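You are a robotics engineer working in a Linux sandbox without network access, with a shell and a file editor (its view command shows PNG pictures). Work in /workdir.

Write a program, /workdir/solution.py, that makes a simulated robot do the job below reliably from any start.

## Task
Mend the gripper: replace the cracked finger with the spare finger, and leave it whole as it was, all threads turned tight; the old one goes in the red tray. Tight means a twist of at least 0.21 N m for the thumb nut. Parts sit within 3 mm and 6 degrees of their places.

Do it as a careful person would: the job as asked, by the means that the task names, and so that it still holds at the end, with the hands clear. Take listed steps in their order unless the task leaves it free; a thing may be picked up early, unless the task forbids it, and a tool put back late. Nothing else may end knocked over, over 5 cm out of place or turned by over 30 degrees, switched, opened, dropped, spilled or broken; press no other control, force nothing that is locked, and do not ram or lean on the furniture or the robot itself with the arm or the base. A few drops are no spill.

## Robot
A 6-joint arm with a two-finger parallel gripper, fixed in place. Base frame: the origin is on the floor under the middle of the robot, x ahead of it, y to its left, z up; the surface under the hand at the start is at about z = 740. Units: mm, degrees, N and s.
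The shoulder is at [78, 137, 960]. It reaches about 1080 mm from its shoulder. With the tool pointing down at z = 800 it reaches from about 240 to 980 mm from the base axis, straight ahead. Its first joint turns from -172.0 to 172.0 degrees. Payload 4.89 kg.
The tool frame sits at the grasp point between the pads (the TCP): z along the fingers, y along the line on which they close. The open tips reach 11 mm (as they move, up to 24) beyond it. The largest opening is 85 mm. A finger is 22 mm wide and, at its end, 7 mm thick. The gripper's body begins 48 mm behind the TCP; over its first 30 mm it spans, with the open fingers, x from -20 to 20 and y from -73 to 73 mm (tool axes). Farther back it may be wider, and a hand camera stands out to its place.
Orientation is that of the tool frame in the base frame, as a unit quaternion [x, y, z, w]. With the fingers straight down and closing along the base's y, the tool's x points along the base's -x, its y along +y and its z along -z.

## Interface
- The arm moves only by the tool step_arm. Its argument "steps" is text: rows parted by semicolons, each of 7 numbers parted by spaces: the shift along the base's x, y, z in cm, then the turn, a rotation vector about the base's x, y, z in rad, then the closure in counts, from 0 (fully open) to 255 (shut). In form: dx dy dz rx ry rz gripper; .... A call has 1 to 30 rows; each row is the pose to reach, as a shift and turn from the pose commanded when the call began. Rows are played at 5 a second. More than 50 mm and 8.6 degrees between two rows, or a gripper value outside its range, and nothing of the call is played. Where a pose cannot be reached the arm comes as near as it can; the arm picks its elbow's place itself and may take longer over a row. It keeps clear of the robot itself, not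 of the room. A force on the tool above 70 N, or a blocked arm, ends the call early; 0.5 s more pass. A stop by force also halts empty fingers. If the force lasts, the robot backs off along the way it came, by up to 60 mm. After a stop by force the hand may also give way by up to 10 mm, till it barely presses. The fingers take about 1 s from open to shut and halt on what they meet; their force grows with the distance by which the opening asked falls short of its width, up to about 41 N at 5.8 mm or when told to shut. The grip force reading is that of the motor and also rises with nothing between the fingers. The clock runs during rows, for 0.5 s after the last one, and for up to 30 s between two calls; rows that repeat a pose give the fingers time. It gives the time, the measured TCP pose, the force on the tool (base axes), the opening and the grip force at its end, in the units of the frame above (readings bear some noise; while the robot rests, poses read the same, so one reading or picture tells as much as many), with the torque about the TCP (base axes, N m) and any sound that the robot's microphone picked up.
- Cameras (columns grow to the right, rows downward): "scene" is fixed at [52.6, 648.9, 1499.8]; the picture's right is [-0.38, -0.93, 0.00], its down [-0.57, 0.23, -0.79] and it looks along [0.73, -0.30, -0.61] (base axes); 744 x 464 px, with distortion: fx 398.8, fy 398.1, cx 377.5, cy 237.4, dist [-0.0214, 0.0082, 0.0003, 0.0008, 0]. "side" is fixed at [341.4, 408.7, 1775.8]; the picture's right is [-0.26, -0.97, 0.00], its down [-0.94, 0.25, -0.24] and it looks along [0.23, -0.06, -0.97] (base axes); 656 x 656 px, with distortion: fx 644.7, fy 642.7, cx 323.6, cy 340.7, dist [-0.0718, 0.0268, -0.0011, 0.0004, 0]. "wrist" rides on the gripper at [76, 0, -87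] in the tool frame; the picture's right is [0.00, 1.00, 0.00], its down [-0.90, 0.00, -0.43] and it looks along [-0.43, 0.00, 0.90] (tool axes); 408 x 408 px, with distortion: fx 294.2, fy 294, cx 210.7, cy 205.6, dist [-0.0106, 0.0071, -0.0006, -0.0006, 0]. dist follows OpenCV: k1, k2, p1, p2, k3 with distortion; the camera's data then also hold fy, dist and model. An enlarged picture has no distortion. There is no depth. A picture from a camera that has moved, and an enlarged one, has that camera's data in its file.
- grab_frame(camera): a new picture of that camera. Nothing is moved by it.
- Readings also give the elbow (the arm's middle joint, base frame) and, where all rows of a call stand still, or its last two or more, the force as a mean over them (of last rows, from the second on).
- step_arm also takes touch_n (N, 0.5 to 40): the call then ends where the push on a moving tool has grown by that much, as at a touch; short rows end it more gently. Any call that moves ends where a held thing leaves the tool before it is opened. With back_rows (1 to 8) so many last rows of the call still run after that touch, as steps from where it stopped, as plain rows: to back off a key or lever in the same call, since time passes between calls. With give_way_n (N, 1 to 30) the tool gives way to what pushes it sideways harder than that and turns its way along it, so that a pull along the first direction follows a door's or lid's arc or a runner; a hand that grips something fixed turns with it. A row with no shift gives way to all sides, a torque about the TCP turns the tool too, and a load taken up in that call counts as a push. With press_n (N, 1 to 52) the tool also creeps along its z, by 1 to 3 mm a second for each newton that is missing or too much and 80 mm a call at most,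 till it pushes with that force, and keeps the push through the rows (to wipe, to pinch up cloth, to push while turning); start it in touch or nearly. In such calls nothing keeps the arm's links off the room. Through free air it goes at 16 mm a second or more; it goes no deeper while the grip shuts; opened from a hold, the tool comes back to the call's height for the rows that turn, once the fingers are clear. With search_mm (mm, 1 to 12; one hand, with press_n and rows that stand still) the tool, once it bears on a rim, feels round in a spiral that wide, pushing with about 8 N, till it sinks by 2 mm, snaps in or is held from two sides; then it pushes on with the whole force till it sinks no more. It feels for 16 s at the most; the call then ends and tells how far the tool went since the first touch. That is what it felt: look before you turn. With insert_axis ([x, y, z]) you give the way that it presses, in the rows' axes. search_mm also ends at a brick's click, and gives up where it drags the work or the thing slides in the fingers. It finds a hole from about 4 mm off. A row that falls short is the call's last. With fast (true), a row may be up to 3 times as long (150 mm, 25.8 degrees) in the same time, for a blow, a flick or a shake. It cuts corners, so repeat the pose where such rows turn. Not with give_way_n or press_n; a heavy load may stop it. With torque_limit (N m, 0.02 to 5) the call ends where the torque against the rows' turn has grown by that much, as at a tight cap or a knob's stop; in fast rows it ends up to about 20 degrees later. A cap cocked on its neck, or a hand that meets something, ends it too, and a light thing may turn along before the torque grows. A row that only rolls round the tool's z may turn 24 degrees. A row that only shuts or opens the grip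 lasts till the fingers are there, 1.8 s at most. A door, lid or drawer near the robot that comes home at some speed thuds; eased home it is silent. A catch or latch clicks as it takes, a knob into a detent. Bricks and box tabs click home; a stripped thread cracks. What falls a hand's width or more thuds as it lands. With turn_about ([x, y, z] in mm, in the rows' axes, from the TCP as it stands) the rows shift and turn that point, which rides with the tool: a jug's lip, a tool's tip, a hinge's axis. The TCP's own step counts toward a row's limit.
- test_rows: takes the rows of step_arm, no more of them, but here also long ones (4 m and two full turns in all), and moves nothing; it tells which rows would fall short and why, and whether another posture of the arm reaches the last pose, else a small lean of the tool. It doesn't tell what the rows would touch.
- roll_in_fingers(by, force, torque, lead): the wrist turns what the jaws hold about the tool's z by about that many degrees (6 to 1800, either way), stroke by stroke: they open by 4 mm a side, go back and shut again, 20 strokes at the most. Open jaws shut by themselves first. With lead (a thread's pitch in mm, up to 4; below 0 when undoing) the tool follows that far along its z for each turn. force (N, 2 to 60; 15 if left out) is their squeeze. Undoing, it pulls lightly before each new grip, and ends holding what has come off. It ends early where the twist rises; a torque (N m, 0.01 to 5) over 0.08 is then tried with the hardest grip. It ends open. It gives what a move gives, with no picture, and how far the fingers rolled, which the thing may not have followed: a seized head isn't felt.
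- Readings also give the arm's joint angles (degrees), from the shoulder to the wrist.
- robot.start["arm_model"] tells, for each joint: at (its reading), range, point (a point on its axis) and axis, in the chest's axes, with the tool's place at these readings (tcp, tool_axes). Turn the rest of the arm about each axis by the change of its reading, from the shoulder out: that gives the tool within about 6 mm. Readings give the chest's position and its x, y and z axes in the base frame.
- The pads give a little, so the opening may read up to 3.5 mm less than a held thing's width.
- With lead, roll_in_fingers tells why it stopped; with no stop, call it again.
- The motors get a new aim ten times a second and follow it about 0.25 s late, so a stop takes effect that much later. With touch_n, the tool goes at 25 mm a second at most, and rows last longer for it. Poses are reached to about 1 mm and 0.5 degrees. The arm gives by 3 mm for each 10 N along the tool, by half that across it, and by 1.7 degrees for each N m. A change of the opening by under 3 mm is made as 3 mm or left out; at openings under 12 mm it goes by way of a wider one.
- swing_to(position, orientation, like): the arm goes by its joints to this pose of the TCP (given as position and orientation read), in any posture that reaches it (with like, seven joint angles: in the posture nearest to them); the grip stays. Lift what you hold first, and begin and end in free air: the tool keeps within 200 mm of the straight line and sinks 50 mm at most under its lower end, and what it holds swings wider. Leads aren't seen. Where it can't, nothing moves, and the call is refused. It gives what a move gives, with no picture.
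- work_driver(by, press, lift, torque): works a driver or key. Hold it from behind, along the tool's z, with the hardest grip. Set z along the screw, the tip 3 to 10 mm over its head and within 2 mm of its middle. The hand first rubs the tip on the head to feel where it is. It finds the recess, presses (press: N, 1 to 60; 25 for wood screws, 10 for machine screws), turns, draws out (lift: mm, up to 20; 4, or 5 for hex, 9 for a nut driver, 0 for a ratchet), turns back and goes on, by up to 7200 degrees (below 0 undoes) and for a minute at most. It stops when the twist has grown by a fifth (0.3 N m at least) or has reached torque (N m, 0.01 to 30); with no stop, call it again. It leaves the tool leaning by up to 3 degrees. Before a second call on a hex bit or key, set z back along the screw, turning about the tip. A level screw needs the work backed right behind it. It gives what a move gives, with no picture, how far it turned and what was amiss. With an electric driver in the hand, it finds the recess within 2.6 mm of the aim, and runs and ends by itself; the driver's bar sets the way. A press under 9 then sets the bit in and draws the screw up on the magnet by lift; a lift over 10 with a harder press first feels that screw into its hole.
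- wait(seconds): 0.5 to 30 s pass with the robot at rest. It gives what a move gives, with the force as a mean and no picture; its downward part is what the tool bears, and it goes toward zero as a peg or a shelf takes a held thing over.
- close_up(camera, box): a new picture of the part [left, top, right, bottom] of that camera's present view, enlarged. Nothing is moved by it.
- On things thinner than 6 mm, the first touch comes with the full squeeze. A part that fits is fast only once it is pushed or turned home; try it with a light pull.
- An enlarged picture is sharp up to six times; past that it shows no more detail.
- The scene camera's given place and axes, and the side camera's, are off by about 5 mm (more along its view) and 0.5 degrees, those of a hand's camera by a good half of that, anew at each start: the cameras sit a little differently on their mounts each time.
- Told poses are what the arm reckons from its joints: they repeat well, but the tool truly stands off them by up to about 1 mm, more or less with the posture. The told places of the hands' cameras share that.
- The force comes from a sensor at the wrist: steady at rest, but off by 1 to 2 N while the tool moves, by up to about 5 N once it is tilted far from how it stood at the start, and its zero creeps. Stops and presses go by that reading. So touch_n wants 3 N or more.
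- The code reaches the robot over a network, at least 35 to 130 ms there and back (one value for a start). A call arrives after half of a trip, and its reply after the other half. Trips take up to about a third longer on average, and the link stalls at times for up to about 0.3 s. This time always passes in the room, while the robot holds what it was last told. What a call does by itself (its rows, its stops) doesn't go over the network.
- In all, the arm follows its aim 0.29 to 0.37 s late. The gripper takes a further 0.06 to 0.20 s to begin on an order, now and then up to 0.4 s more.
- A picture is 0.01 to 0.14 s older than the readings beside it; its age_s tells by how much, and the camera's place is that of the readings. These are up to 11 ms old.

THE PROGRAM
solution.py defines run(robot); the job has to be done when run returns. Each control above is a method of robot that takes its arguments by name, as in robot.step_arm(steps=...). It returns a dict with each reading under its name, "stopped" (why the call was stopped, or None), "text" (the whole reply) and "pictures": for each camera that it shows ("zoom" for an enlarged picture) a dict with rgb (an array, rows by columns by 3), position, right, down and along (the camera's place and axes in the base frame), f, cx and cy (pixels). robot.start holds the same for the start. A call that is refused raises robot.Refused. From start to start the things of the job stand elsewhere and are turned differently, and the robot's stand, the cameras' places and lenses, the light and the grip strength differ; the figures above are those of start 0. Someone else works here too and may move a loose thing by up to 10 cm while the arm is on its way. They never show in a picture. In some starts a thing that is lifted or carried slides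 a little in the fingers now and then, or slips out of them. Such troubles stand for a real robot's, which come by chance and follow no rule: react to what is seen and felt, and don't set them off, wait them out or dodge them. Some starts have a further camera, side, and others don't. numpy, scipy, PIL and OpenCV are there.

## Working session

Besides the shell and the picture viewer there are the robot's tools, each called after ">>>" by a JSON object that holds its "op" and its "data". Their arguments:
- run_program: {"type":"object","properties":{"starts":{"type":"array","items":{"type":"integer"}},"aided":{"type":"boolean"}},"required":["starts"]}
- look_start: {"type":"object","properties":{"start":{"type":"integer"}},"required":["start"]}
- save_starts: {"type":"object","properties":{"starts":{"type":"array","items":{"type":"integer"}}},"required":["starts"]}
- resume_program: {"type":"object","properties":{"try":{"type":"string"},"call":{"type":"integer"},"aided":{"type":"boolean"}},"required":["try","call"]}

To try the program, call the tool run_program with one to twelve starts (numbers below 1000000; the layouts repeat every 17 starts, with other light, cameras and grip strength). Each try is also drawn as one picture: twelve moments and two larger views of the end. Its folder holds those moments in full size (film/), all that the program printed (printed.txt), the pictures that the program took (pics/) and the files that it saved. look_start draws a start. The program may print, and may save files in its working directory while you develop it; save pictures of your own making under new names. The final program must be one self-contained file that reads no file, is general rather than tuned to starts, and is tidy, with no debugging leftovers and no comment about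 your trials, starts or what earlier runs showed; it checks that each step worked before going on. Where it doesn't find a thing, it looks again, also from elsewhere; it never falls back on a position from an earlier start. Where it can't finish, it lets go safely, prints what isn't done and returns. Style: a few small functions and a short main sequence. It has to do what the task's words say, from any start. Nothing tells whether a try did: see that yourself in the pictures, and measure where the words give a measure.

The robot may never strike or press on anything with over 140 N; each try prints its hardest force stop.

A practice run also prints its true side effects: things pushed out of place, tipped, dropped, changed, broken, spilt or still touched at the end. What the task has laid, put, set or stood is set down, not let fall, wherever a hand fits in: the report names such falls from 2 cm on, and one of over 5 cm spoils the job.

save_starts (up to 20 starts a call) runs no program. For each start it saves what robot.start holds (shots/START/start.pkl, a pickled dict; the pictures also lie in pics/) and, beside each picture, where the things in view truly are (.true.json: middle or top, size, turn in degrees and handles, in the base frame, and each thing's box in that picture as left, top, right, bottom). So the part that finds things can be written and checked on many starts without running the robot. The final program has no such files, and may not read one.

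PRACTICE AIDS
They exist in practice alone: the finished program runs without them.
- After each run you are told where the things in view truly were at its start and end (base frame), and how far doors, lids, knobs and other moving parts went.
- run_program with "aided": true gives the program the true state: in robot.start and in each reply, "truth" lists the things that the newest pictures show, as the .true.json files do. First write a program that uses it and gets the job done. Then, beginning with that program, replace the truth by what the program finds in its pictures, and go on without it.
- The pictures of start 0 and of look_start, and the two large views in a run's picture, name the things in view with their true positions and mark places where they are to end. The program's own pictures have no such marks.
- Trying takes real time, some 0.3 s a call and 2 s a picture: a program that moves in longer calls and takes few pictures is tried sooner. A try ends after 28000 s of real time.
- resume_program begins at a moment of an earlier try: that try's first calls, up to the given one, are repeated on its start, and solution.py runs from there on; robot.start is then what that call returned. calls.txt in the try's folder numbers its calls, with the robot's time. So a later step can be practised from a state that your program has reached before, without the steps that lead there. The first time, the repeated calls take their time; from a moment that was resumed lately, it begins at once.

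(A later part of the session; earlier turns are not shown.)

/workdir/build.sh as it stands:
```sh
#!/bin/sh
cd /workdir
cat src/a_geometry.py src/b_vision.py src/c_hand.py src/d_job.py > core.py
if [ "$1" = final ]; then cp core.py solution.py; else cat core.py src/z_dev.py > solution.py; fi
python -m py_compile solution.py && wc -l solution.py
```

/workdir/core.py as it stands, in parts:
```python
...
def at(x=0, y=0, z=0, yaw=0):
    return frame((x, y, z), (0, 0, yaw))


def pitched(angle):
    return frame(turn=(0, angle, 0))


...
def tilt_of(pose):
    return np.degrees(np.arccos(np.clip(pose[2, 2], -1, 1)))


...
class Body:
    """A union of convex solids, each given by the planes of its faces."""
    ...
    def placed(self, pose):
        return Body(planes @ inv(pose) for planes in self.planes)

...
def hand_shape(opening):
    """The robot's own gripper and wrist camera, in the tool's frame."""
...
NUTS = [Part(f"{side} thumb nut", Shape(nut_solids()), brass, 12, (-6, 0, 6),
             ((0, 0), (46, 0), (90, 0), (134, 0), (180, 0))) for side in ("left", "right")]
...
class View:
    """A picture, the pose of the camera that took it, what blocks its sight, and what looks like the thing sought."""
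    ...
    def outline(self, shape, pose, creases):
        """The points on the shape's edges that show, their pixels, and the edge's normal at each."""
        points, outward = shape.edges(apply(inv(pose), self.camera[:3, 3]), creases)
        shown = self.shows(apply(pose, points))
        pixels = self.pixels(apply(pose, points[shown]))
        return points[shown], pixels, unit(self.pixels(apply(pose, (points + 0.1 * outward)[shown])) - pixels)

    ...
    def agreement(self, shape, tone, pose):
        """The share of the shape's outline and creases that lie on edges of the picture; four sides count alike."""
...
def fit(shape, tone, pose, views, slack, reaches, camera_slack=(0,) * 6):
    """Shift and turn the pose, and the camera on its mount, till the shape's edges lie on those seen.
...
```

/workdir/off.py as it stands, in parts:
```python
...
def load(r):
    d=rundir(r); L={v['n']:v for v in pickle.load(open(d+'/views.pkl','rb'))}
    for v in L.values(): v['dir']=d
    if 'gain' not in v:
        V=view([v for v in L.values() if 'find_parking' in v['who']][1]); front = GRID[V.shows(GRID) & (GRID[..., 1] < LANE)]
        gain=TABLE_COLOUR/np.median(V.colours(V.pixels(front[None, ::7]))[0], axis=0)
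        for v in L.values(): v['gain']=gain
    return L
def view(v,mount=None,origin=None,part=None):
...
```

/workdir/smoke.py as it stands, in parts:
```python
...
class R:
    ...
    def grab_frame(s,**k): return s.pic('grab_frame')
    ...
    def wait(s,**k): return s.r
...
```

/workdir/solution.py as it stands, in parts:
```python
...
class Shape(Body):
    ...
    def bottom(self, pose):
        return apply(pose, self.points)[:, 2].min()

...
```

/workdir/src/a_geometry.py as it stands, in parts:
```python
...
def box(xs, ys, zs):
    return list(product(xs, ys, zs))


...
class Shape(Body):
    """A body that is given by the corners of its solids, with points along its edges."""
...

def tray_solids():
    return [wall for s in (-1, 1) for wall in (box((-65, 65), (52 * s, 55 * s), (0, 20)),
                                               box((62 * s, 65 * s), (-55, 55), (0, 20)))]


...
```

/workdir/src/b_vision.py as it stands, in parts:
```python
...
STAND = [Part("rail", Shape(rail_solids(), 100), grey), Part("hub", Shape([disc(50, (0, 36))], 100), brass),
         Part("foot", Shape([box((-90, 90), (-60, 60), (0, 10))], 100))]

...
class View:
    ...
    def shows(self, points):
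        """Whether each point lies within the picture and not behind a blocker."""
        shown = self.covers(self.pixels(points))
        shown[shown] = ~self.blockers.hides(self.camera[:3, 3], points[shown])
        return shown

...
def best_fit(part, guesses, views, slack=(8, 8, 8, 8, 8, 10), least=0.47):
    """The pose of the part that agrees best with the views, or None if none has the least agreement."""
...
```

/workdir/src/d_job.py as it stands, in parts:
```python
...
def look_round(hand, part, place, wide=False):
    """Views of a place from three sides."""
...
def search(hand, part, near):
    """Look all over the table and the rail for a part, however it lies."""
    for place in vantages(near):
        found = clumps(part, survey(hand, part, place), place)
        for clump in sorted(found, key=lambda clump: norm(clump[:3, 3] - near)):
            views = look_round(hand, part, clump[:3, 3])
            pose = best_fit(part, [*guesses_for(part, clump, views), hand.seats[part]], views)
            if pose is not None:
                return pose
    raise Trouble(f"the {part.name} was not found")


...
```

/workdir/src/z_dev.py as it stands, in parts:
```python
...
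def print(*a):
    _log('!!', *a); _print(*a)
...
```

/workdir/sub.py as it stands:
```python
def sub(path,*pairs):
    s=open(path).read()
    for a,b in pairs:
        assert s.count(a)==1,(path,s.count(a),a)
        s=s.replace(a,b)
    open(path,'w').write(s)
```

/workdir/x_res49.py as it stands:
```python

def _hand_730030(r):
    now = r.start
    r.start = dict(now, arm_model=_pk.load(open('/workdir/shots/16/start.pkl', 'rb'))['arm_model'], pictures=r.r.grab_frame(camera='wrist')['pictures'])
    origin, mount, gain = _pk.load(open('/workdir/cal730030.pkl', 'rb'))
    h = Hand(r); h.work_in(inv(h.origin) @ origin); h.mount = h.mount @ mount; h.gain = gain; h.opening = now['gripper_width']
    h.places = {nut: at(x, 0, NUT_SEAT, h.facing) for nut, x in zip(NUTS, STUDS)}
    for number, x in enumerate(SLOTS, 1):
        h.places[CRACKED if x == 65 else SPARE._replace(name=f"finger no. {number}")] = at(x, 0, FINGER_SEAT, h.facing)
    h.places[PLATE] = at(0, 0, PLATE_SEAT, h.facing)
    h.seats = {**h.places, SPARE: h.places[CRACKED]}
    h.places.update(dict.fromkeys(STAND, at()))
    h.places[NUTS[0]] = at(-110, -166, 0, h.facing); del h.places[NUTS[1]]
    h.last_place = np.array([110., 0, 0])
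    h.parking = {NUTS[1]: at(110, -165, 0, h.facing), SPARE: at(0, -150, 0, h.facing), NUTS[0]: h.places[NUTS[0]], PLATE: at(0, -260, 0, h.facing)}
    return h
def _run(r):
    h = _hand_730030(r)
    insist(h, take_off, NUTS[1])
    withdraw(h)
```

```bash
cd /workdir && python -c "
import cv2, numpy as np
a=[cv2.resize(cv2.imread('runs/056_start730030/x_%03d.png'%n),(400,400)) for n in (10,12,14)]
import glob
fs=sorted(glob.glob('runs/055_start730030/pics/*_zoom.png'))
print(fs)
b=[cv2.resize(cv2.imread(f),(400,400)) for f in fs[-3:]]
cv2.imwrite('v_a.png',np.vstack([np.hstack(a),np.hstack(b)]))"; sed -n '/^def best_fit/,/^def patches/p' src/b_vision.py; sed -n '/^class View/,/^def fit/p' src/b_vision.py
```

```text
['runs/055_start730030/pics/010_zoom.png', 'runs/055_start730030/pics/012_zoom.png', 'runs/055_start730030/pics/016_zoom.png', 'runs/055_start730030/pics/019_zoom.png', 'runs/055_start730030/pics/022_zoom.png', 'runs/055_start730030/pics/025_zoom.png', 'runs/055_start730030/pics/048_zoom.png', 'runs/055_start730030/pics/050_zoom.png', 'runs/055_start730030/pics/053_zoom.png', 'runs/055_start730030/pics/155_zoom.png', 'runs/055_start730030/pics/157_zoom.png', 'runs/055_start730030/pics/159_zoom.png', 'runs/055_start730030/pics/186_zoom.png', 'runs/055_start730030/pics/188_zoom.png', 'runs/055_start730030/pics/190_zoom.png', 'runs/055_start730030/pics/216_zoom.png', 'runs/055_start730030/pics/219_zoom.png', 'runs/055_start730030/pics/221_zoom.png', 'runs/055_start730030/pics/247_zoom.png', 'runs/055_start730030/pics/249_zoom.png', 'runs/055_start730030/pics/251_zoom.png', 'runs/055_start730030/pics/277_zoom.png', 'runs/055_start730030/pics/279_zoom.png', 'runs/055_start730030/pics/281_zoom.png', 'runs/055_start730030/pics/307_zoom.png', 'runs/055_start730030/pics/309_zoom.png',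 'runs/055_start730030/pics/311_zoom.png']
def best_fit(part, guesses, views, slack=(8, 8, 8, 8, 8, 10), least=0.47):
    """The pose of the part that agrees best with the views, or None if none has the least agreement."""
    best = None
    for guess, reaches in product(guesses, ((4, 3, 2), (24, 16, 11, 7, 5, 3, 2))):
        pose, _ = fit(part.shape, part.tone, guess, views, slack, reaches)
        agreement = np.mean([view.agreement(part.shape, part.tone, pose) for view in views])
        if agreement > least:
            best, least = pose, agreement + 0.015
    return best


def patches(grid, mask, least):
class View:
    """A picture, the pose of the camera that took it, what blocks its sight, and what looks like the thing sought."""

    def __init__(self, picture, camera, gain=1, blockers=Body(), lookalikes=Body()):
        self.focal = np.array([picture["f"], picture.get("fy", picture["f"])])
        self.centre = np.array([picture["cx"], picture["cy"]])
        self.distortion = picture.get("dist", (0, 0))[:2]
        self.image = cv2.GaussianBlur((picture["rgb"] * gain).astype(np.float32), (0, 0), 0.7)
        self.camera, self.blockers, self.lookalikes = camera, blockers, lookalikes

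    def project(self, local):
        """Pixels of points that are given in the camera's frame."""
        flat = local[..., :2] / np.maximum(local[..., 2:], 1)
        square = np.minimum((flat ** 2).sum(-1, keepdims=True), 2)
        return flat * (1 + square * (self.distortion[0] + square * self.distortion[1])) * self.focal + self.centre

    def pixels(self, points):
        return self.project(apply(inv(self.camera), points))

    def tone(self, tone, pixels):
        return tone(*np.moveaxis(sample(self.image, pixels), -1, 0))

    def covers(self, pixels):
        return ((pixels > 2) & (pixels < np.array(self.image.shape[1::-1]) - 3)).all(-1)

    def shows(self, points):
        """Whether each point lies within the picture and not behind a blocker."""
        shown = self.covers(self.pixels(points))
        shown[shown] = ~self.blockers.hides(self.camera[:3, 3], points[shown])
        return shown

    def mask(self, tone, grid):
        """Which points of the grid fall on that tone in the picture."""
        pixels = self.pixels(grid).reshape(len(grid), -1, 2)
        return (self.covers(pixels) & (self.tone(tone, pixels) > 0.5)).reshape(grid.shape[:-1])

    def outline(self, shape, pose, creases):
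        """The points on the shape's edges that show, their pixels, and the edge's normal at each."""
        points, outward = shape.edges(apply(inv(pose), self.camera[:3, 3]), creases)
        shown = self.shows(apply(pose, points))
        pixels = self.pixels(apply(pose, points[shown]))
        return points[shown], pixels, unit(self.pixels(apply(pose, (points + 0.1 * outward)[shown])) - pixels)

    @cached_property
    def grain(self):
        """The direction of the edges round each pixel, as a vector at twice their angle."""
        down, right = np.gradient(np.log(self.image + 10), axis=(0, 1))
        doubled = ((right + 1j * down) ** 2).sum(2)
        doubled = gaussian_filter(doubled / (abs(doubled) + 4e-4), 4)
        return np.dstack([doubled.real, doubled.imag])

    def support(self, shape, pose, shifts):
        """For each shift of the pose, how well the shape's edges run with the grain."""
        points, _, normals = (values[::2] for values in self.outline(shape, pose, True))
        if not len(points):
            return np.zeros(len(shifts))
        grain = sample(self.grain, self.pixels(apply(pose, points) + shifts[:, None])) @ (1, -1j)
        return (grain @ (normals @ (1, 1j)) ** 2).real / np.sqrt(len(points))

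    def match(self, shape, tone, pose, reach, creases=False):
        """The shape's edge points, the image edge found across each, its normal, and whether it is distinct."""
        points, pixels, normals = self.outline(shape, pose, creases)
        if not len(points):
            return points, pixels, normals, np.zeros(0, bool)
        steps = np.arange(-reach - 4, reach + 5)
        lines = pixels[:, None] + normals[:, None] * steps[:, None]
        colours, tones = sample(self.image, lines), self.tone(tone, lines)
        slope = norm(colours[:, 4:-2] - colours[:, 2:-4], axis=2)
        appeal = slope if creases else np.sqrt(slope) * (0.3 + np.clip(tones[:, :-6] - tones[:, 6:], 0, 1))
        peaks = (slope[:, 1:-1] >= slope[:, :-2]) & (slope[:, 1:-1] >= slope[:, 2:]) & (slope[:, 1:-1] > 8)
        peak = (appeal[:, 1:-1] * peaks).argmax(1) + 1
        before, best, after = (slope[np.arange(len(peak)), peak + k] for k in (-1, 0, 1))
        between = np.clip(0.5 * (before - after) / np.minimum(before - 2 * best + after, -1e-6), -1, 1)
        return points, pixels + normals * (steps[peak + 3] + between)[:, None], normals, peaks.any(1)

    def agreement(self, shape, tone, pose):
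        """The share of the shape's outline and creases that lie on edges of the picture; four sides count alike."""
        shares = []
        for reach, creases in ((5, False), (3, True)):
            points, found, normals, distinct = self.match(shape, tone, pose, reach, creases)
            close = distinct & (norm(self.pixels(apply(pose, points)) - found, axis=1) < 1.5)
            sides = 2 * (abs(normals[:, 0]) > abs(normals[:, 1])) + (normals.sum(1) > 0)
            weights = 1 / np.bincount(sides, None, 4).clip(min=12)[sides]
            shares.append(weights @ close / max(weights.sum(), 3))
        return np.mean(shares)


def fit(shape, tone, pose, views, slack, reaches, camera_slack=(0,) * 6):
```

View /workdir/v_a.png

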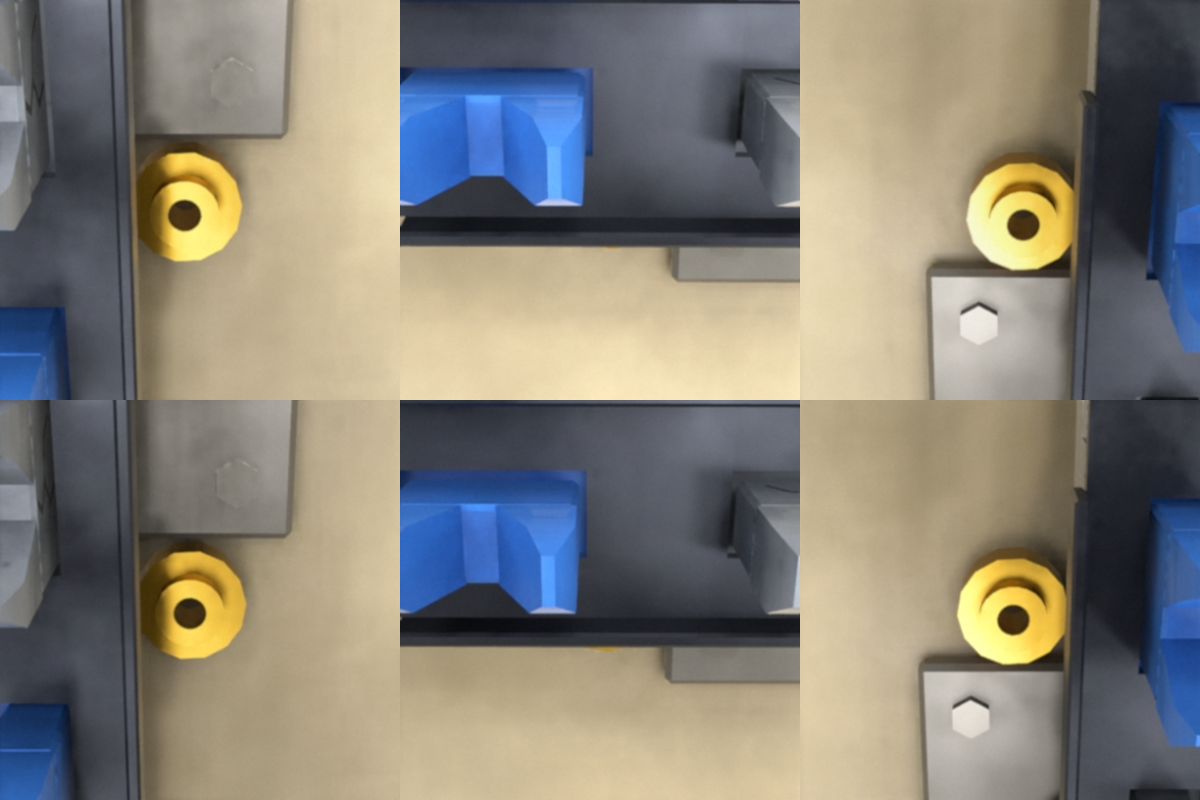

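```bash
cd /workdir && cat > p51.py <<'EOF'
from sub import sub
sub('src/d_job.py',
('''            views = look_round(hand, part, clump[:3, 3])
            pose = best_fit(part, [*guesses_for''', '''            views = look_round(hand, part, clump[:3, 3])
            clear = [view for view in views if view.shows(clump[None, :3, 3])[0]]
            views = clear if len(clear) > 1 else views      # the rail may hide the part from one side
            pose = best_fit(part, [*guesses_for'''))
sub('src/a_geometry.py',
('''def tray_solids():''', '''def foot_solids():
    bolts = [box((x - 6, x + 6), (y - 6, y + 6), (0, 14)) for x, y in product((-75, 75), (-45, 45))]
    return [box((-90, 90), (-60, 60), (0, 10))] + bolts


def tray_solids():'''))
sub('src/b_vision.py',
('Shape([box((-90, 90), (-60, 60), (0, 10))], 100))]', 'Shape(foot_solids(), 100))]'))
EOF
python p51.py && ./build.sh && cat x_res49.py >> solution.py && python -m py_compile solution.py
```

```text
1346 solution.py
```

>>> {"op": "resume_program", "data": {"try": "055_start730030", "call": 105, "aided": true}}

```text
start 730030: the program ran to its end; ended at 519 s after 54 calls; force stops 0; side effects: none; picture: runs/057_start730030/film.png
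truly, at the start (base frame, mm): blue finger middle [640.0, 430.0, 820.0], turned -90.0 degrees; blue finger middle [640.0, 365.0, 820.0], turned -90.0 degrees; blue finger middle [640.0, 300.0, 820.0], turned -90.0 degrees; spare finger middle [542.0, 35.0, 772.0], turned -116.0 degrees; blue finger middle [640.0, 170.0, 820.0], turned -90.0 degrees; keeper plate middle [640.0, 300.0, 809.0], turned -90.0 degrees; thumb nut middle [640.0, 478.0, 815.0], turned -90.0 degrees; thumb nut middle [640.0, 122.0, 815.0], turned -90.0 degrees; cracked finger middle [640.0, 235.0, 820.0], turned -90.0 degrees; red tray top [714.0, 520.0, 744.0], turned -96.0 degrees; green tray middle [542.0, 35.0, 750.0], turned -116.0 degrees
truly, at the end (base frame, mm): blue finger middle [640.0, 430.0, 820.0], turned -90.0 degrees; blue finger middle [640.0, 365.0, 820.0], turned -90.0 degrees; blue finger middle [640.0, 300.0, 820.0], turned -90.0 degrees; spare finger middle [540.0, 34.0, 772.0], turned -116.0 degrees; blue finger middle [640.0, 170.0, 820.0], turned -90.0 degrees; keeper plate middle [639.0, 300.0, 809.0], turned -90.0 degrees; thumb nut middle [474.0, 410.0, 749.0], turned -68.0 degrees; thumb nut middle [475.0, 188.0, 749.0], turned -112.0 degrees; cracked finger middle [640.0, 235.0, 820.0], turned -90.0 degrees; red tray top [714.0, 520.0, 744.0], turned -96.0 degrees; green tray middle [538.0, 32.0, 750.0], turned -115.0 degrees
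calls 53 sim 519.0 real 147
```

```bash
cd /workdir && d=$(ls -d runs/*_start730030 | tail -1); grep -v "look_round\|survey" $d/log.txt | cut -c1-210 | head -90
```

```text
>> take_off ['right thumb nut'] real 2
>> search ['right thumb nut', ''] real 2
    fit right thumb nut [106.71 33.58 18.37 | yaw 16.26 zx -0.17 zy -0.93] tilt 179 agree [0.82 0.22] (3.1s) truth centre [106.93  32.89   9.  ] yaw -23 tilt 180 z [ 0. 18.]
<< search [106.71 33.58 18.37 | yaw 16.26 zx -0.17 zy -0.93]
    trays ['[-219.38 75.66 0.00 | yaw 174.64 zx 0.00 zy 0.00]', '[267.30 -102.92 0.00 | yaw 154.44 zx 0.00 zy 0.00]']
>> turn_up ['right thumb nut', '[106.71 33.58 18.37 | yaw 16.26 zx -0.17 zy -0.93]', 'plain False w30 [106.67 39.39 30.45 | yaw 90.00 zx 0.00 zy 0.00]'] real 35
>> grasp ['right thumb nut', '[106.71 33.58 18.37 | yaw 16.26 zx -0.17 zy -0.93]', '[106.67 39.39 30.45 | yaw -90.00 zx -0.00 zy -0.00]', ''] real 35
15 t417 grasp/come_down/move r1  [108.43 37.19 150.00 | yaw -179.96 zx -0.24 zy -0.08] F[-0.1, -0.4, 0.2] M[0.06, -0.02, 0.0] w42.8 g0  
16 t421 come_down/travel/move r16  [106.83 38.79 150.00 | yaw 90.04 zx -0.34 zy 0.23] F[-0.5, -0.3, -0.7] M[0.04, -0.07, 0.0] w42.8 g0  
17 t422 come_down/align/move r2  [106.33 39.99 150.10 | yaw 90.04 zx 0.34 zy 0.11] F[0.1, -0.8, 0.0] M[0.11, 0.01, 0.0] w42.8 g0  
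18 t423 come_down/align/move r2  [107.03 38.99 150.10 | yaw 90.04 zx 0.00 zy -0.23] F[0.1, -0.1, -0.5] M[0.02, 0.0, 0.01] w42.8 g0  
19 t429 grasp/come_down/move r21 {'touch_n': 8} [106.83 39.89 30.30 | yaw 90.04 zx 0.00 zy -0.11] F[3.3, 1.1, 1.4] M[-0.04, 0.19, 0.01] w42.8 g0  
20 t431 turn_up/grasp/move r2  [106.63 39.69 31.30 | yaw 90.04 zx 0.00 zy -0.00] F[-0.5, 0.0, 2.5] M[0.07, -0.07, 0.0] w27.5 g43  
<< grasp [5.80 -0.04 12.08 | yaw 73.74 zx -0.93 zy -0.17]
21 t432 fetch/turn_up/move r3  [106.92 61.19 33.40 | yaw 90.04 zx 0.00 zy -0.00] F[0.0, 0.0, -1.3] M[0.02, 0.0, -0.01] w27.5 g43  
22 t443 turn_up/carry/move r30  [0.45 -144.07 57.80 | yaw 90.04 zx 0.00 zy -0.00] F[-0.1, -1.2, -1.3] M[0.18, -0.04, 0.0] w27.5 g43  
23 t444 turn_up/carry/move r1  [0.15 -144.07 58.40 | yaw 90.04 zx 0.00 zy -0.00] F[0.1, -0.7, -1.6] M[0.1, -0.01, 0.01] w27.5 g43  
24 t446 set_down/carry/move r3  [0.15 -144.07 58.30 | yaw 90.04 zx 0.00 zy -0.00] F[-0.3, -0.6, -1.2] M[0.08, -0.07, 0.0] w27.5 g43  
>> lower ['[0.04 -149.80 18.24 | yaw 16.26 zx -0.17 zy -0.93]', ''] real 73
25 t447 lower/align/move r2  [0.15 -143.97 58.30 | yaw 90.04 zx 0.00 zy -0.00] F[-0.2, -0.6, -1.2] M[0.09, -0.06, 0.01] w27.5 g42  
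26 t450 set_down/lower/move r20 {'touch_n': 5} [-0.05 -143.77 31.20 | yaw 90.04 zx 0.00 zy -0.00] F[-0.3, -0.8, 1.0] M[0.08, 0.0, 0.03] w27.5 g43 STOP stopped in row 14: the force on the tool changed by as much
<< lower 0.8815796218807392
27 t452 set_down/release/move r6  [0.15 -144.07 76.20 | yaw 90.04 zx 0.00 zy -0.00] F[-0.6, -0.7, 0.0] M[0.08, -0.09, -0.01] w42.8 g0  
<< turn_up None
>> search ['right thumb nut', ''] real 79
    fit right thumb nut [0.30 -151.33 -5.99 | yaw 8.91 zx -2.98 zy 1.12] tilt 3 agree [0.42 0.77 0.3 ] (5.3s) 
<< search [0.30 -151.33 -5.99 | yaw 8.91 zx -2.98 zy 1.12]
    trays ['[-219.38 75.66 0.00 | yaw 174.64 zx 0.00 zy 0.00]', '[267.30 -102.92 0.00 | yaw 154.44 zx 0.00 zy 0.00]']
>> grasp ['right thumb nut', '[0.30 -151.33 -5.99 | yaw -171.09 zx -2.98 zy 1.12]', '[-0.90 -150.88 20.83 | yaw 8.91 zx 2.98 zy -1.12]', ''] real 112
42 t492 grasp/come_down/move r1  [2.15 -151.77 150.40 | yaw 179.87 zx 0.32 zy -0.00] F[0.1, 0.3, -0.4] M[-0.05, 0.01, 0.0] w42.3 g0  
43 t494 come_down/travel/move r6  [-3.05 -149.78 149.70 | yaw -171.08 zx -2.69 zy 1.09] F[-0.5, -0.4, -0.4] M[0.03, -0.11, 0.01] w42.3 g0  
44 t495 come_down/align/move r2  [-3.25 -149.78 149.80 | yaw -171.07 zx -3.35 zy 1.20] F[0.3, -0.8, -0.8] M[0.09, 0.02, 0.01] w42.3 g0  
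45 t496 come_down/align/move r2  [-3.55 -150.48 150.20 | yaw -171.09 zx -2.60 zy 1.02] F[0.3, -0.3, -1.4] M[0.01, 0.02, -0.01] w42.3 g0  
46 t501 grasp/come_down/move r23 {'touch_n': 8} [-0.75 -150.57 22.50 | yaw -171.09 zx -2.59 zy 0.86] F[-0.7, -1.3, 4.0] M[0.11, -0.13, 0.01] w42.8 g0  
47 t504 fetch/grasp/move r2  [-1.85 -149.58 24.00 | yaw -170.93 zx -2.74 zy 0.68] F[1.5, 2.1, 6.5] M[0.06, -0.18, 0.03] w27.5 g43  
<< grasp [-0.19 -0.11 26.85 | yaw 0.00 zx 0.00 zy 0.00]
48 t509 set_down/carry/move r13  [109.86 -166.10 55.60 | yaw 179.87 zx 0.08 zy -0.08] F[0.3, 0.7, -1.0] M[-0.1, 0.02, 0.01] w27.5 g43  
>> lower ['[110.00 -165.00 0.00 | yaw 180.00 zx 0.00 zy 0.00]', ''] real 137
49 t510 lower/align/move r2  [110.16 -164.60 54.40 | yaw 179.87 zx 0.08 zy -0.08] F[-0.8, -0.2, -1.4] M[0.03, -0.14, 0.01] w27.5 g44  
50 t511 lower/align/move r2  [110.06 -164.60 55.30 | yaw 179.87 zx 0.08 zy -0.08] F[-0.3, -0.6, -1.2] M[0.09, -0.08, 0.0] w27.5 g43  
51 t515 set_down/lower/move r20 {'touch_n': 5} [110.36 -165.40 25.00 | yaw 179.87 zx 0.16 zy -0.00] F[-0.3, 0.4, 0.2] M[-0.02, -0.06, 0.02] w27.5 g43 STOP stopped in row 15: the force on the tool changed by as 
<< lower -1.8522475947596
52 t517 set_down/release/move r6  [110.16 -165.10 69.80 | yaw 179.87 zx 0.08 zy -0.08] F[-0.3, 0.1, -1.2] M[-0.01, -0.05, -0.01] w42.8 g0  
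<< take_off None
53 t519 run/withdraw/move r6  [110.36 -165.40 250.40 | yaw 179.87 zx 0.08 zy -0.08] F[-0.4, -0.1, -0.6] M[0.01, -0.09, 0.0] w42.8 g0  
!! calls 53 sim 519.0 real 147
```

```bash
cd /workdir && cat > e47.py <<'EOF'
import pickle, numpy as np, cv2, sys
import core as S
np.set_printoptions(precision=2, suppress=True, linewidth=220)
d='runs/057_start730030'
V = pickle.load(open(d+'/views.pkl','rb'))
def f(T): return '[%.1f %.1f %.1f tilt %.0f]' % (*T[:3,3], S.tilt_of(T))
known = {p.name: p for p in (*S.NUTS, S.PLATE, S.SPARE, S.CRACKED, S.RED_TRAY, S.GREEN_TRAY, *S.STAND)}
part = S.NUTS[1]
def view(v):
    pic = dict(v['pic'], rgb=cv2.imread(d+'/x_%03d.png' % v['n'])[:, :, ::-1])
    jaws = S.Body(S.hand_shape(v['width']).planes[:-1]).placed(v['tool'])
    sur = sum((known.get(k, S.SPARE).shape.placed(q) for k, q in v['places'].items() if k != part.name), S.Body())
    return S.View(pic, v['tool'] @ v['mount'], v['gain'], jaws + sur + S.LEAFLET)
rows = []
for i, v in enumerate(V):
    if 'fits' in v:
        views = [view(u) for u in V[i-2:i+1]]
        F = v['fits'][0]
        for g in F['guesses']:
            out = []
            for reaches in ((4, 3, 2), (24, 16, 11, 7, 5, 3, 2)):
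                p, _ = S.fit(part.shape, part.tone, g, views, F['slack'], reaches)
                out.append('%s %s' % (f(p), np.array([w.agreement(part.shape, part.tone, p) for w in views])))
            if S.tilt_of(g) < 10 or S.tilt_of(g) > 170: print(f(g), '->', *out)
        ims = []
        true = S.at(*F['pose'][:2, 3], 18) @ S.pitched(180)
        true, _ = S.fit(part.shape, part.tone, true, views, F['slack'], (7, 5, 3, 2))
        print('true', f(true), np.array([w.agreement(part.shape, part.tone, true) for w in views]))
        for w, u in zip(views, V[i-2:i+1]):
            im = cv2.imread(d+'/x_%03d.png' % u['n']).copy()
            for px in w.outline(part.shape, true, True)[1]: cv2.circle(im, tuple(int(c) for c in px.round()), 1, (0, 0, 255), -1)
            ims.append(cv2.resize(im, (420, 420)))
        rows.append(np.hstack(ims))
cv2.imwrite('v_a.png', np.vstack(rows))
EOF
OMP_NUM_THREADS=1 python e47.py; sed -n '/^def fit/,/^def best_fit/p' src/b_vision.py
```

```text
[106.4 33.2 -5.9 tilt 0] -> [106.7 33.1 -5.6 tilt 1] [0.73 0.   0.23] [106.2 33.6 -5.7 tilt 6] [0.29 0.   0.6 ]
[106.4 33.2 -5.9 tilt 0] -> [106.7 33.1 -5.7 tilt 1] [0.73 0.   0.24] [106.1 33.6 -5.8 tilt 6] [0.28 0.   0.59]
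[106.4 33.2 -5.9 tilt 0] -> [106.7 33.1 -5.7 tilt 1] [0.73 0.   0.25] [106.2 33.6 -5.8 tilt 6] [0.3  0.   0.59]
[106.4 33.2 -5.9 tilt 0] -> [106.7 33.1 -5.7 tilt 1] [0.73 0.   0.24] [106.2 33.3 -5.9 tilt 5] [0.27 0.   0.57]
[106.4 33.2 -5.9 tilt 0] -> [106.7 33.1 -5.8 tilt 1] [0.71 0.   0.23] [106.3 33.6 -5.8 tilt 6] [0.29 0.   0.57]
[106.4 33.2 18.1 tilt 180] -> [106.7 33.6 18.3 tilt 179] [0.82 0.   0.23] [107.3 31.6 18.3 tilt 175] [0.27 0.   0.57]
[106.4 33.2 18.1 tilt 180] -> [106.7 33.6 18.4 tilt 179] [0.82 0.   0.24] [107.4 31.6 18.4 tilt 175] [0.28 0.   0.57]
[106.4 33.2 18.1 tilt 180] -> [106.8 33.6 18.1 tilt 179] [0.82 0.   0.23] [108.2 31.9 18.1 tilt 172] [0.35 0.   0.34]
[106.4 33.2 18.1 tilt 180] -> [106.8 33.6 18.1 tilt 179] [0.8  0.   0.23] [107.2 31.6 18.1 tilt 177] [0.18 0.   0.6 ]
[106.4 33.2 18.1 tilt 180] -> [106.7 33.6 18.3 tilt 179] [0.82 0.   0.23] [107.4 31.6 18.4 tilt 175] [0.23 0.   0.52]
[178.0 0.0 66.0 tilt 0] -> [178.0 0.0 66.0 tilt 0] [0. 0. 0.] [178.0 0.0 66.0 tilt 0] [0. 0. 0.]
true [107.0 33.6 17.4 tilt 179] [0.82 0.   0.25]
[0.0 -151.8 -5.9 tilt 0] -> [0.6 -151.8 -5.8 tilt 3] [0.26 0.47 0.71] [0.3 -151.3 -6.0 tilt 3] [0.42 0.77 0.3 ]
[0.0 -151.8 -5.9 tilt 0] -> [0.6 -151.7 -5.8 tilt 3] [0.24 0.47 0.71] [0.3 -151.3 -6.0 tilt 3] [0.42 0.77 0.3 ]
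[0.0 -151.8 -5.9 tilt 0] -> [0.6 -151.8 -5.8 tilt 3] [0.24 0.46 0.7 ] [0.3 -151.3 -6.0 tilt 3] [0.39 0.77 0.31]
[0.0 -151.8 -5.9 tilt 0] -> [0.6 -151.8 -5.8 tilt 3] [0.25 0.47 0.71] [0.3 -151.4 -6.0 tilt 3] [0.4  0.77 0.3 ]
[0.0 -151.8 -5.9 tilt 0] -> [0.6 -151.8 -5.8 tilt 3] [0.26 0.46 0.71] [0.3 -151.3 -6.0 tilt 3] [0.42 0.77 0.31]
[0.0 -151.8 18.1 tilt 180] -> [-0.7 -151.3 18.2 tilt 177] [0.26 0.56 0.61] [-0.7 -150.9 17.8 tilt 178] [0.38 0.77 0.37]
[0.0 -151.8 18.1 tilt 180] -> [-0.7 -151.3 18.2 tilt 177] [0.26 0.56 0.6 ] [-0.7 -150.9 17.8 tilt 178] [0.38 0.78 0.35]
[0.0 -151.8 18.1 tilt 180] -> [-0.7 -151.3 18.2 tilt 177] [0.25 0.56 0.6 ] [-0.7 -150.8 17.8 tilt 178] [0.37 0.78 0.32]
[0.0 -151.8 18.1 tilt 180] -> [-0.7 -151.3 18.2 tilt 177] [0.26 0.56 0.6 ] [-0.7 -150.9 17.8 tilt 178] [0.4  0.78 0.35]
[0.0 -151.8 18.1 tilt 180] -> [-0.7 -151.3 18.2 tilt 177] [0.26 0.56 0.61] [-0.7 -150.9 17.8 tilt 178] [0.38 0.78 0.35]
[178.0 0.0 66.0 tilt 0] -> [178.0 0.0 66.0 tilt 0] [0. 0. 0.] [178.0 0.0 66.0 tilt 0] [0. 0. 0.]
true [-0.7 -150.9 17.8 tilt 178] [0.38 0.78 0.29]
def fit(shape, tone, pose, views, slack, reaches, camera_slack=(0,) * 6):
    """Shift and turn the pose, and the camera on its mount, till the shape's edges lie on those seen.

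    The slacks give the errors to be expected: three shifts and three turns each.
    The reaches say how many pixels far the edges are sought in each round.
    """
    scale, change = np.r_[slack, camera_slack], np.zeros(12)
    free = np.eye(12)[scale > 0]

    def poses(change):
        shift, turn, camera_shift, camera_turn = (change * scale).reshape(4, 3)
        return pose @ frame(shift, turn), frame(camera_shift, camera_turn)

    def misses(change):
        moved, mount = poses(change)
        across = []
        for view, (points, found, normals, good) in zip(views, matches):
            pixels = view.project(apply(inv(view.camera @ mount) @ moved, points[good]))
            across.append(((pixels - found[good]) * normals[good]).sum(1))
        return np.concatenate(across)

    for reach in reaches:
        moved, mount = poses(change)
        matches = [view.match(shape, tone, view.camera @ inv(view.camera @ mount) @ moved, reach, reach < 4)
                   for view in views]
        for softness in (reach / 2, reach / 3, reach / 4):
            miss = misses(change)
            slopes = np.array([misses(change + 1e-3 * axis) - miss for axis in free]) / 1e-3
            weighted = slopes / (1 + (miss / softness) ** 2)
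            change = change - np.linalg.solve(weighted @ slopes.T + 8 * np.eye(len(free)),
                                              weighted @ miss + 8 * free @ change) @ free
    return poses(change)


def best_fit(part, guesses, views, slack=(8, 8, 8, 8, 8, 10), least=0.47):
```

View /workdir/v_a.png

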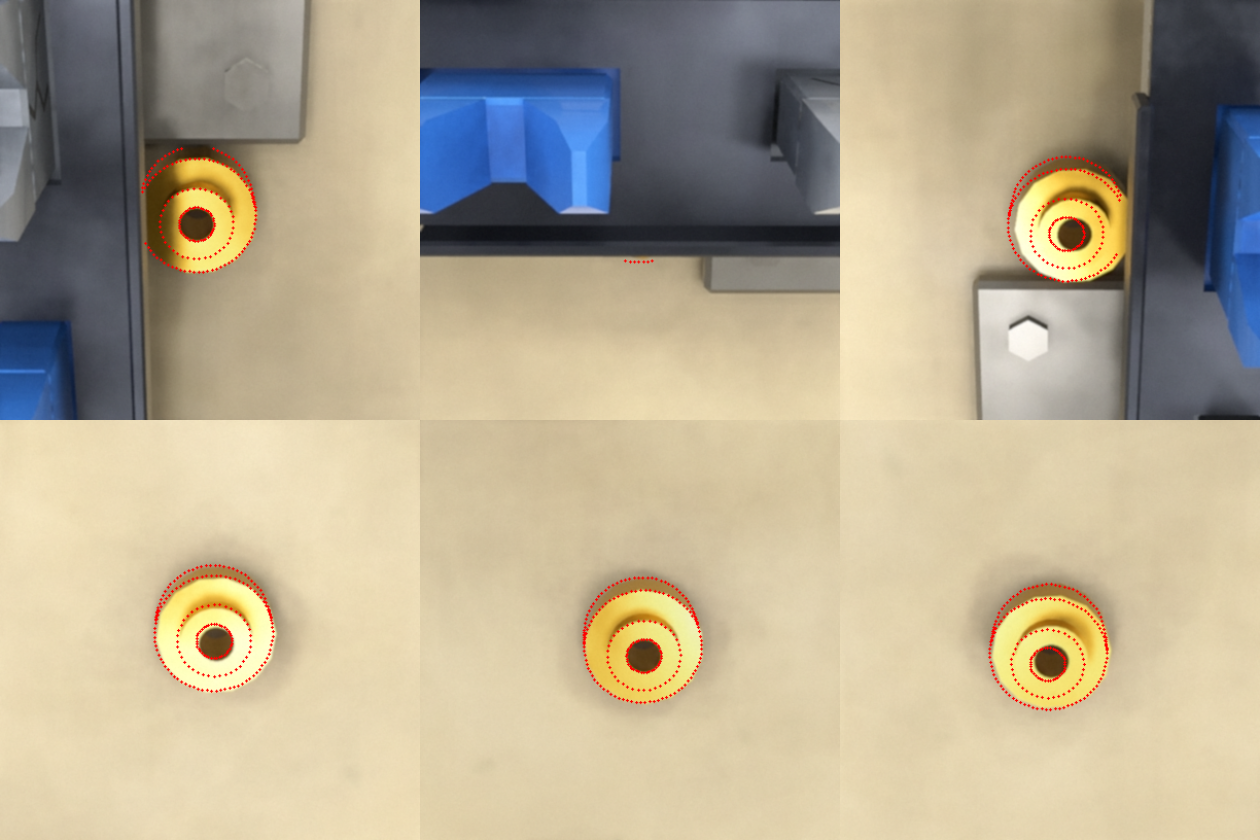

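```bash
cd /workdir && cat > p52.py <<'EOF'
from sub import sub
sub('src/b_vision.py',
('''        if agreement > least:
            best, least''', '''        sunk = part in NUTS and part.shape.bottom(pose) < -3        # an overturned nut looks much like a sunken one
        if agreement > least and not sunk:
            best, least'''))
sub('x_res49.py',
('''    now = r.start
''', '''    r.r.wait(seconds=1); now = r.r.grab_frame(camera='wrist')
'''),
("pictures=r.r.grab_frame(camera='wrist')['pictures'])", "pictures=now['pictures'])"),
('''    h = _hand_730030(r)
''', '''    h = _hand_730030(r); h.missed = [at()]
'''))
EOF
python p52.py && ./build.sh && cat x_res49.py >> solution.py && python -m py_compile solution.py
```

```text
1347 solution.py
```

>>> {"op": "resume_program", "data": {"try": "055_start730030", "call": 105, "aided": true}}

```text
start 730030: the program crashed; ended at 380 s after 2 calls; force stops 0; side effects: none; picture: runs/058_start730030/film.png
truly, at the start (base frame, mm): blue finger middle [640.0, 430.0, 820.0], turned -90.0 degrees; blue finger middle [640.0, 365.0, 820.0], turned -90.0 degrees; blue finger middle [640.0, 300.0, 820.0], turned -90.0 degrees; spare finger middle [542.0, 35.0, 772.0], turned -116.0 degrees; blue finger middle [640.0, 170.0, 820.0], turned -90.0 degrees; keeper plate middle [640.0, 300.0, 809.0], turned -90.0 degrees; thumb nut middle [640.0, 478.0, 815.0], turned -90.0 degrees; thumb nut middle [640.0, 122.0, 815.0], turned -90.0 degrees; cracked finger middle [640.0, 235.0, 820.0], turned -90.0 degrees; red tray top [714.0, 520.0, 744.0], turned -96.0 degrees; green tray middle [542.0, 35.0, 750.0], turned -116.0 degrees
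truly, at the end (base frame, mm): blue finger middle [640.0, 430.0, 820.0], turned -90.0 degrees; blue finger middle [640.0, 365.0, 820.0], turned -90.0 degrees; blue finger middle [640.0, 300.0, 820.0], turned -90.0 degrees; spare finger middle [540.0, 34.0, 772.0], turned -116.0 degrees; blue finger middle [640.0, 170.0, 820.0], turned -90.0 degrees; keeper plate middle [640.0, 300.0, 809.0], turned -90.0 degrees; thumb nut middle [474.0, 410.0, 749.0], turned -68.0 degrees; cracked finger middle [640.0, 235.0, 820.0], turned -90.0 degrees; red tray top [714.0, 520.0, 744.0], turned -96.0 degrees; red tray middle [714.0, 520.0, 750.0], turned -96.0 degrees; green tray middle [538.0, 32.0, 750.0], turned -115.0 degrees
e "solution.py", line 498, in pose
    turn = Rotation.from_quat(self.reading["orientation"]).as_rotvec(degrees=True)
                              ~~~~~~~~~~~~^^^^^^^^^^^^^^^
KeyError: 'orientation'

Traceback (most recent call last):
  File "solution.py", line 1347, in run
    _pk.dump(_VIEWS, open('views.pkl', 'wb')); _pk.dump([r.start] + _CALLS, open('calls.pkl', 'wb')); print('calls', r.n, 'sim', _H[0].reading['time_s'], 'real %.0f' % (_tm.time() - _T0))
                                                                                                                                 ~~~~~~~~~~~~~^^^^^^^^^^
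KeyError: 'time_s'
```

```bash
cd /workdir && d=$(ls -d runs/*_start730030 | tail -1); grep -v "look_round\|survey\|align\|trays" $d/log.txt | cut -c1-200 | head -90
```

```text
Traceback (most recent call last):
  File "solution.py", line 1343, in run
    _run(r)
    ~~~~^^^
  File "solution.py", line 1365, in _run
    h = _hand_730030(r); h.missed = [at()]
  File "solution.py", line 1353, in _hand_730030
    h = Hand(r); h.work_in(inv(h.origin) @ origin); h.mount = h.mount @ mount; h.gain = gain; h.opening = now['gripper_width']
  File "solution.py", line 1295, in _hand_init
    _H[0] = s; _init(s, robot)
               ~~~~~^^^^^^^^^^
  File "solution.py", line 485, in __init__
    self.mount = inv(self.origin @ self.pose) @ camera_of(robot.start["pictures"]["wrist"])
                                   ^^^^^^^^^
  File "solution.py", line 498, in pose
    turn = Rotation.from_quat(self.reading["orientation"]).as_rotvec(degrees=True)
                              ~~~~~~~~~~~~^^^^^^^^^^^^^^^
KeyError: 'orientation'
```

```bash
cd /workdir && python - <<'EOF'
from sub import sub
sub('x_res49.py',
("r.r.wait(seconds=1); now = r.r.grab_frame(camera='wrist')", "now = {**r.start, **r.r.wait(seconds=1)}; now['pictures'] = r.r.grab_frame(camera='wrist')['pictures']"))
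EOF
./build.sh && cat x_res49.py >> solution.py && python -m py_compile solution.py
```

```text
1347 solution.py
```

>>> {"op": "resume_program", "data": {"try": "055_start730030", "call": 105, "aided": true}}

```text
start 730030: the program ran to its end; ended at 856 s after 181 calls; force stops 0; side effects: none; picture: runs/059_start730030/film.png
truly, at the start (base frame, mm): blue finger middle [640.0, 430.0, 820.0], turned -90.0 degrees; blue finger middle [640.0, 365.0, 820.0], turned -90.0 degrees; blue finger middle [640.0, 300.0, 820.0], turned -90.0 degrees; spare finger middle [542.0, 35.0, 772.0], turned -116.0 degrees; blue finger middle [640.0, 170.0, 820.0], turned -90.0 degrees; keeper plate middle [640.0, 300.0, 809.0], turned -90.0 degrees; thumb nut middle [640.0, 478.0, 815.0], turned -90.0 degrees; thumb nut middle [640.0, 122.0, 815.0], turned -90.0 degrees; cracked finger middle [640.0, 235.0, 820.0], turned -90.0 degrees; red tray top [714.0, 520.0, 744.0], turned -96.0 degrees; green tray middle [542.0, 35.0, 750.0], turned -116.0 degrees
truly, at the end (base frame, mm): blue finger middle [640.0, 430.0, 820.0], turned -90.0 degrees; blue finger middle [640.0, 365.0, 820.0], turned -90.0 degrees; blue finger middle [640.0, 300.0, 820.0], turned -90.0 degrees; spare finger middle [540.0, 34.0, 772.0], turned -116.0 degrees; blue finger middle [640.0, 170.0, 820.0], turned -90.0 degrees; keeper plate middle [639.0, 299.0, 809.0], turned -90.0 degrees; thumb nut middle [474.0, 410.0, 749.0], turned -68.0 degrees; thumb nut middle [475.0, 190.0, 749.0], turned 122.0 degrees; cracked finger middle [640.0, 235.0, 820.0], turned -90.0 degrees; red tray top [714.0, 520.0, 744.0], turned -96.0 degrees; green tray middle [538.0,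 32.0, 750.0], turned -115.0 degrees
Setback: the right thumb nut could not be gripped.
calls 179 sim 855.7 real 451
```

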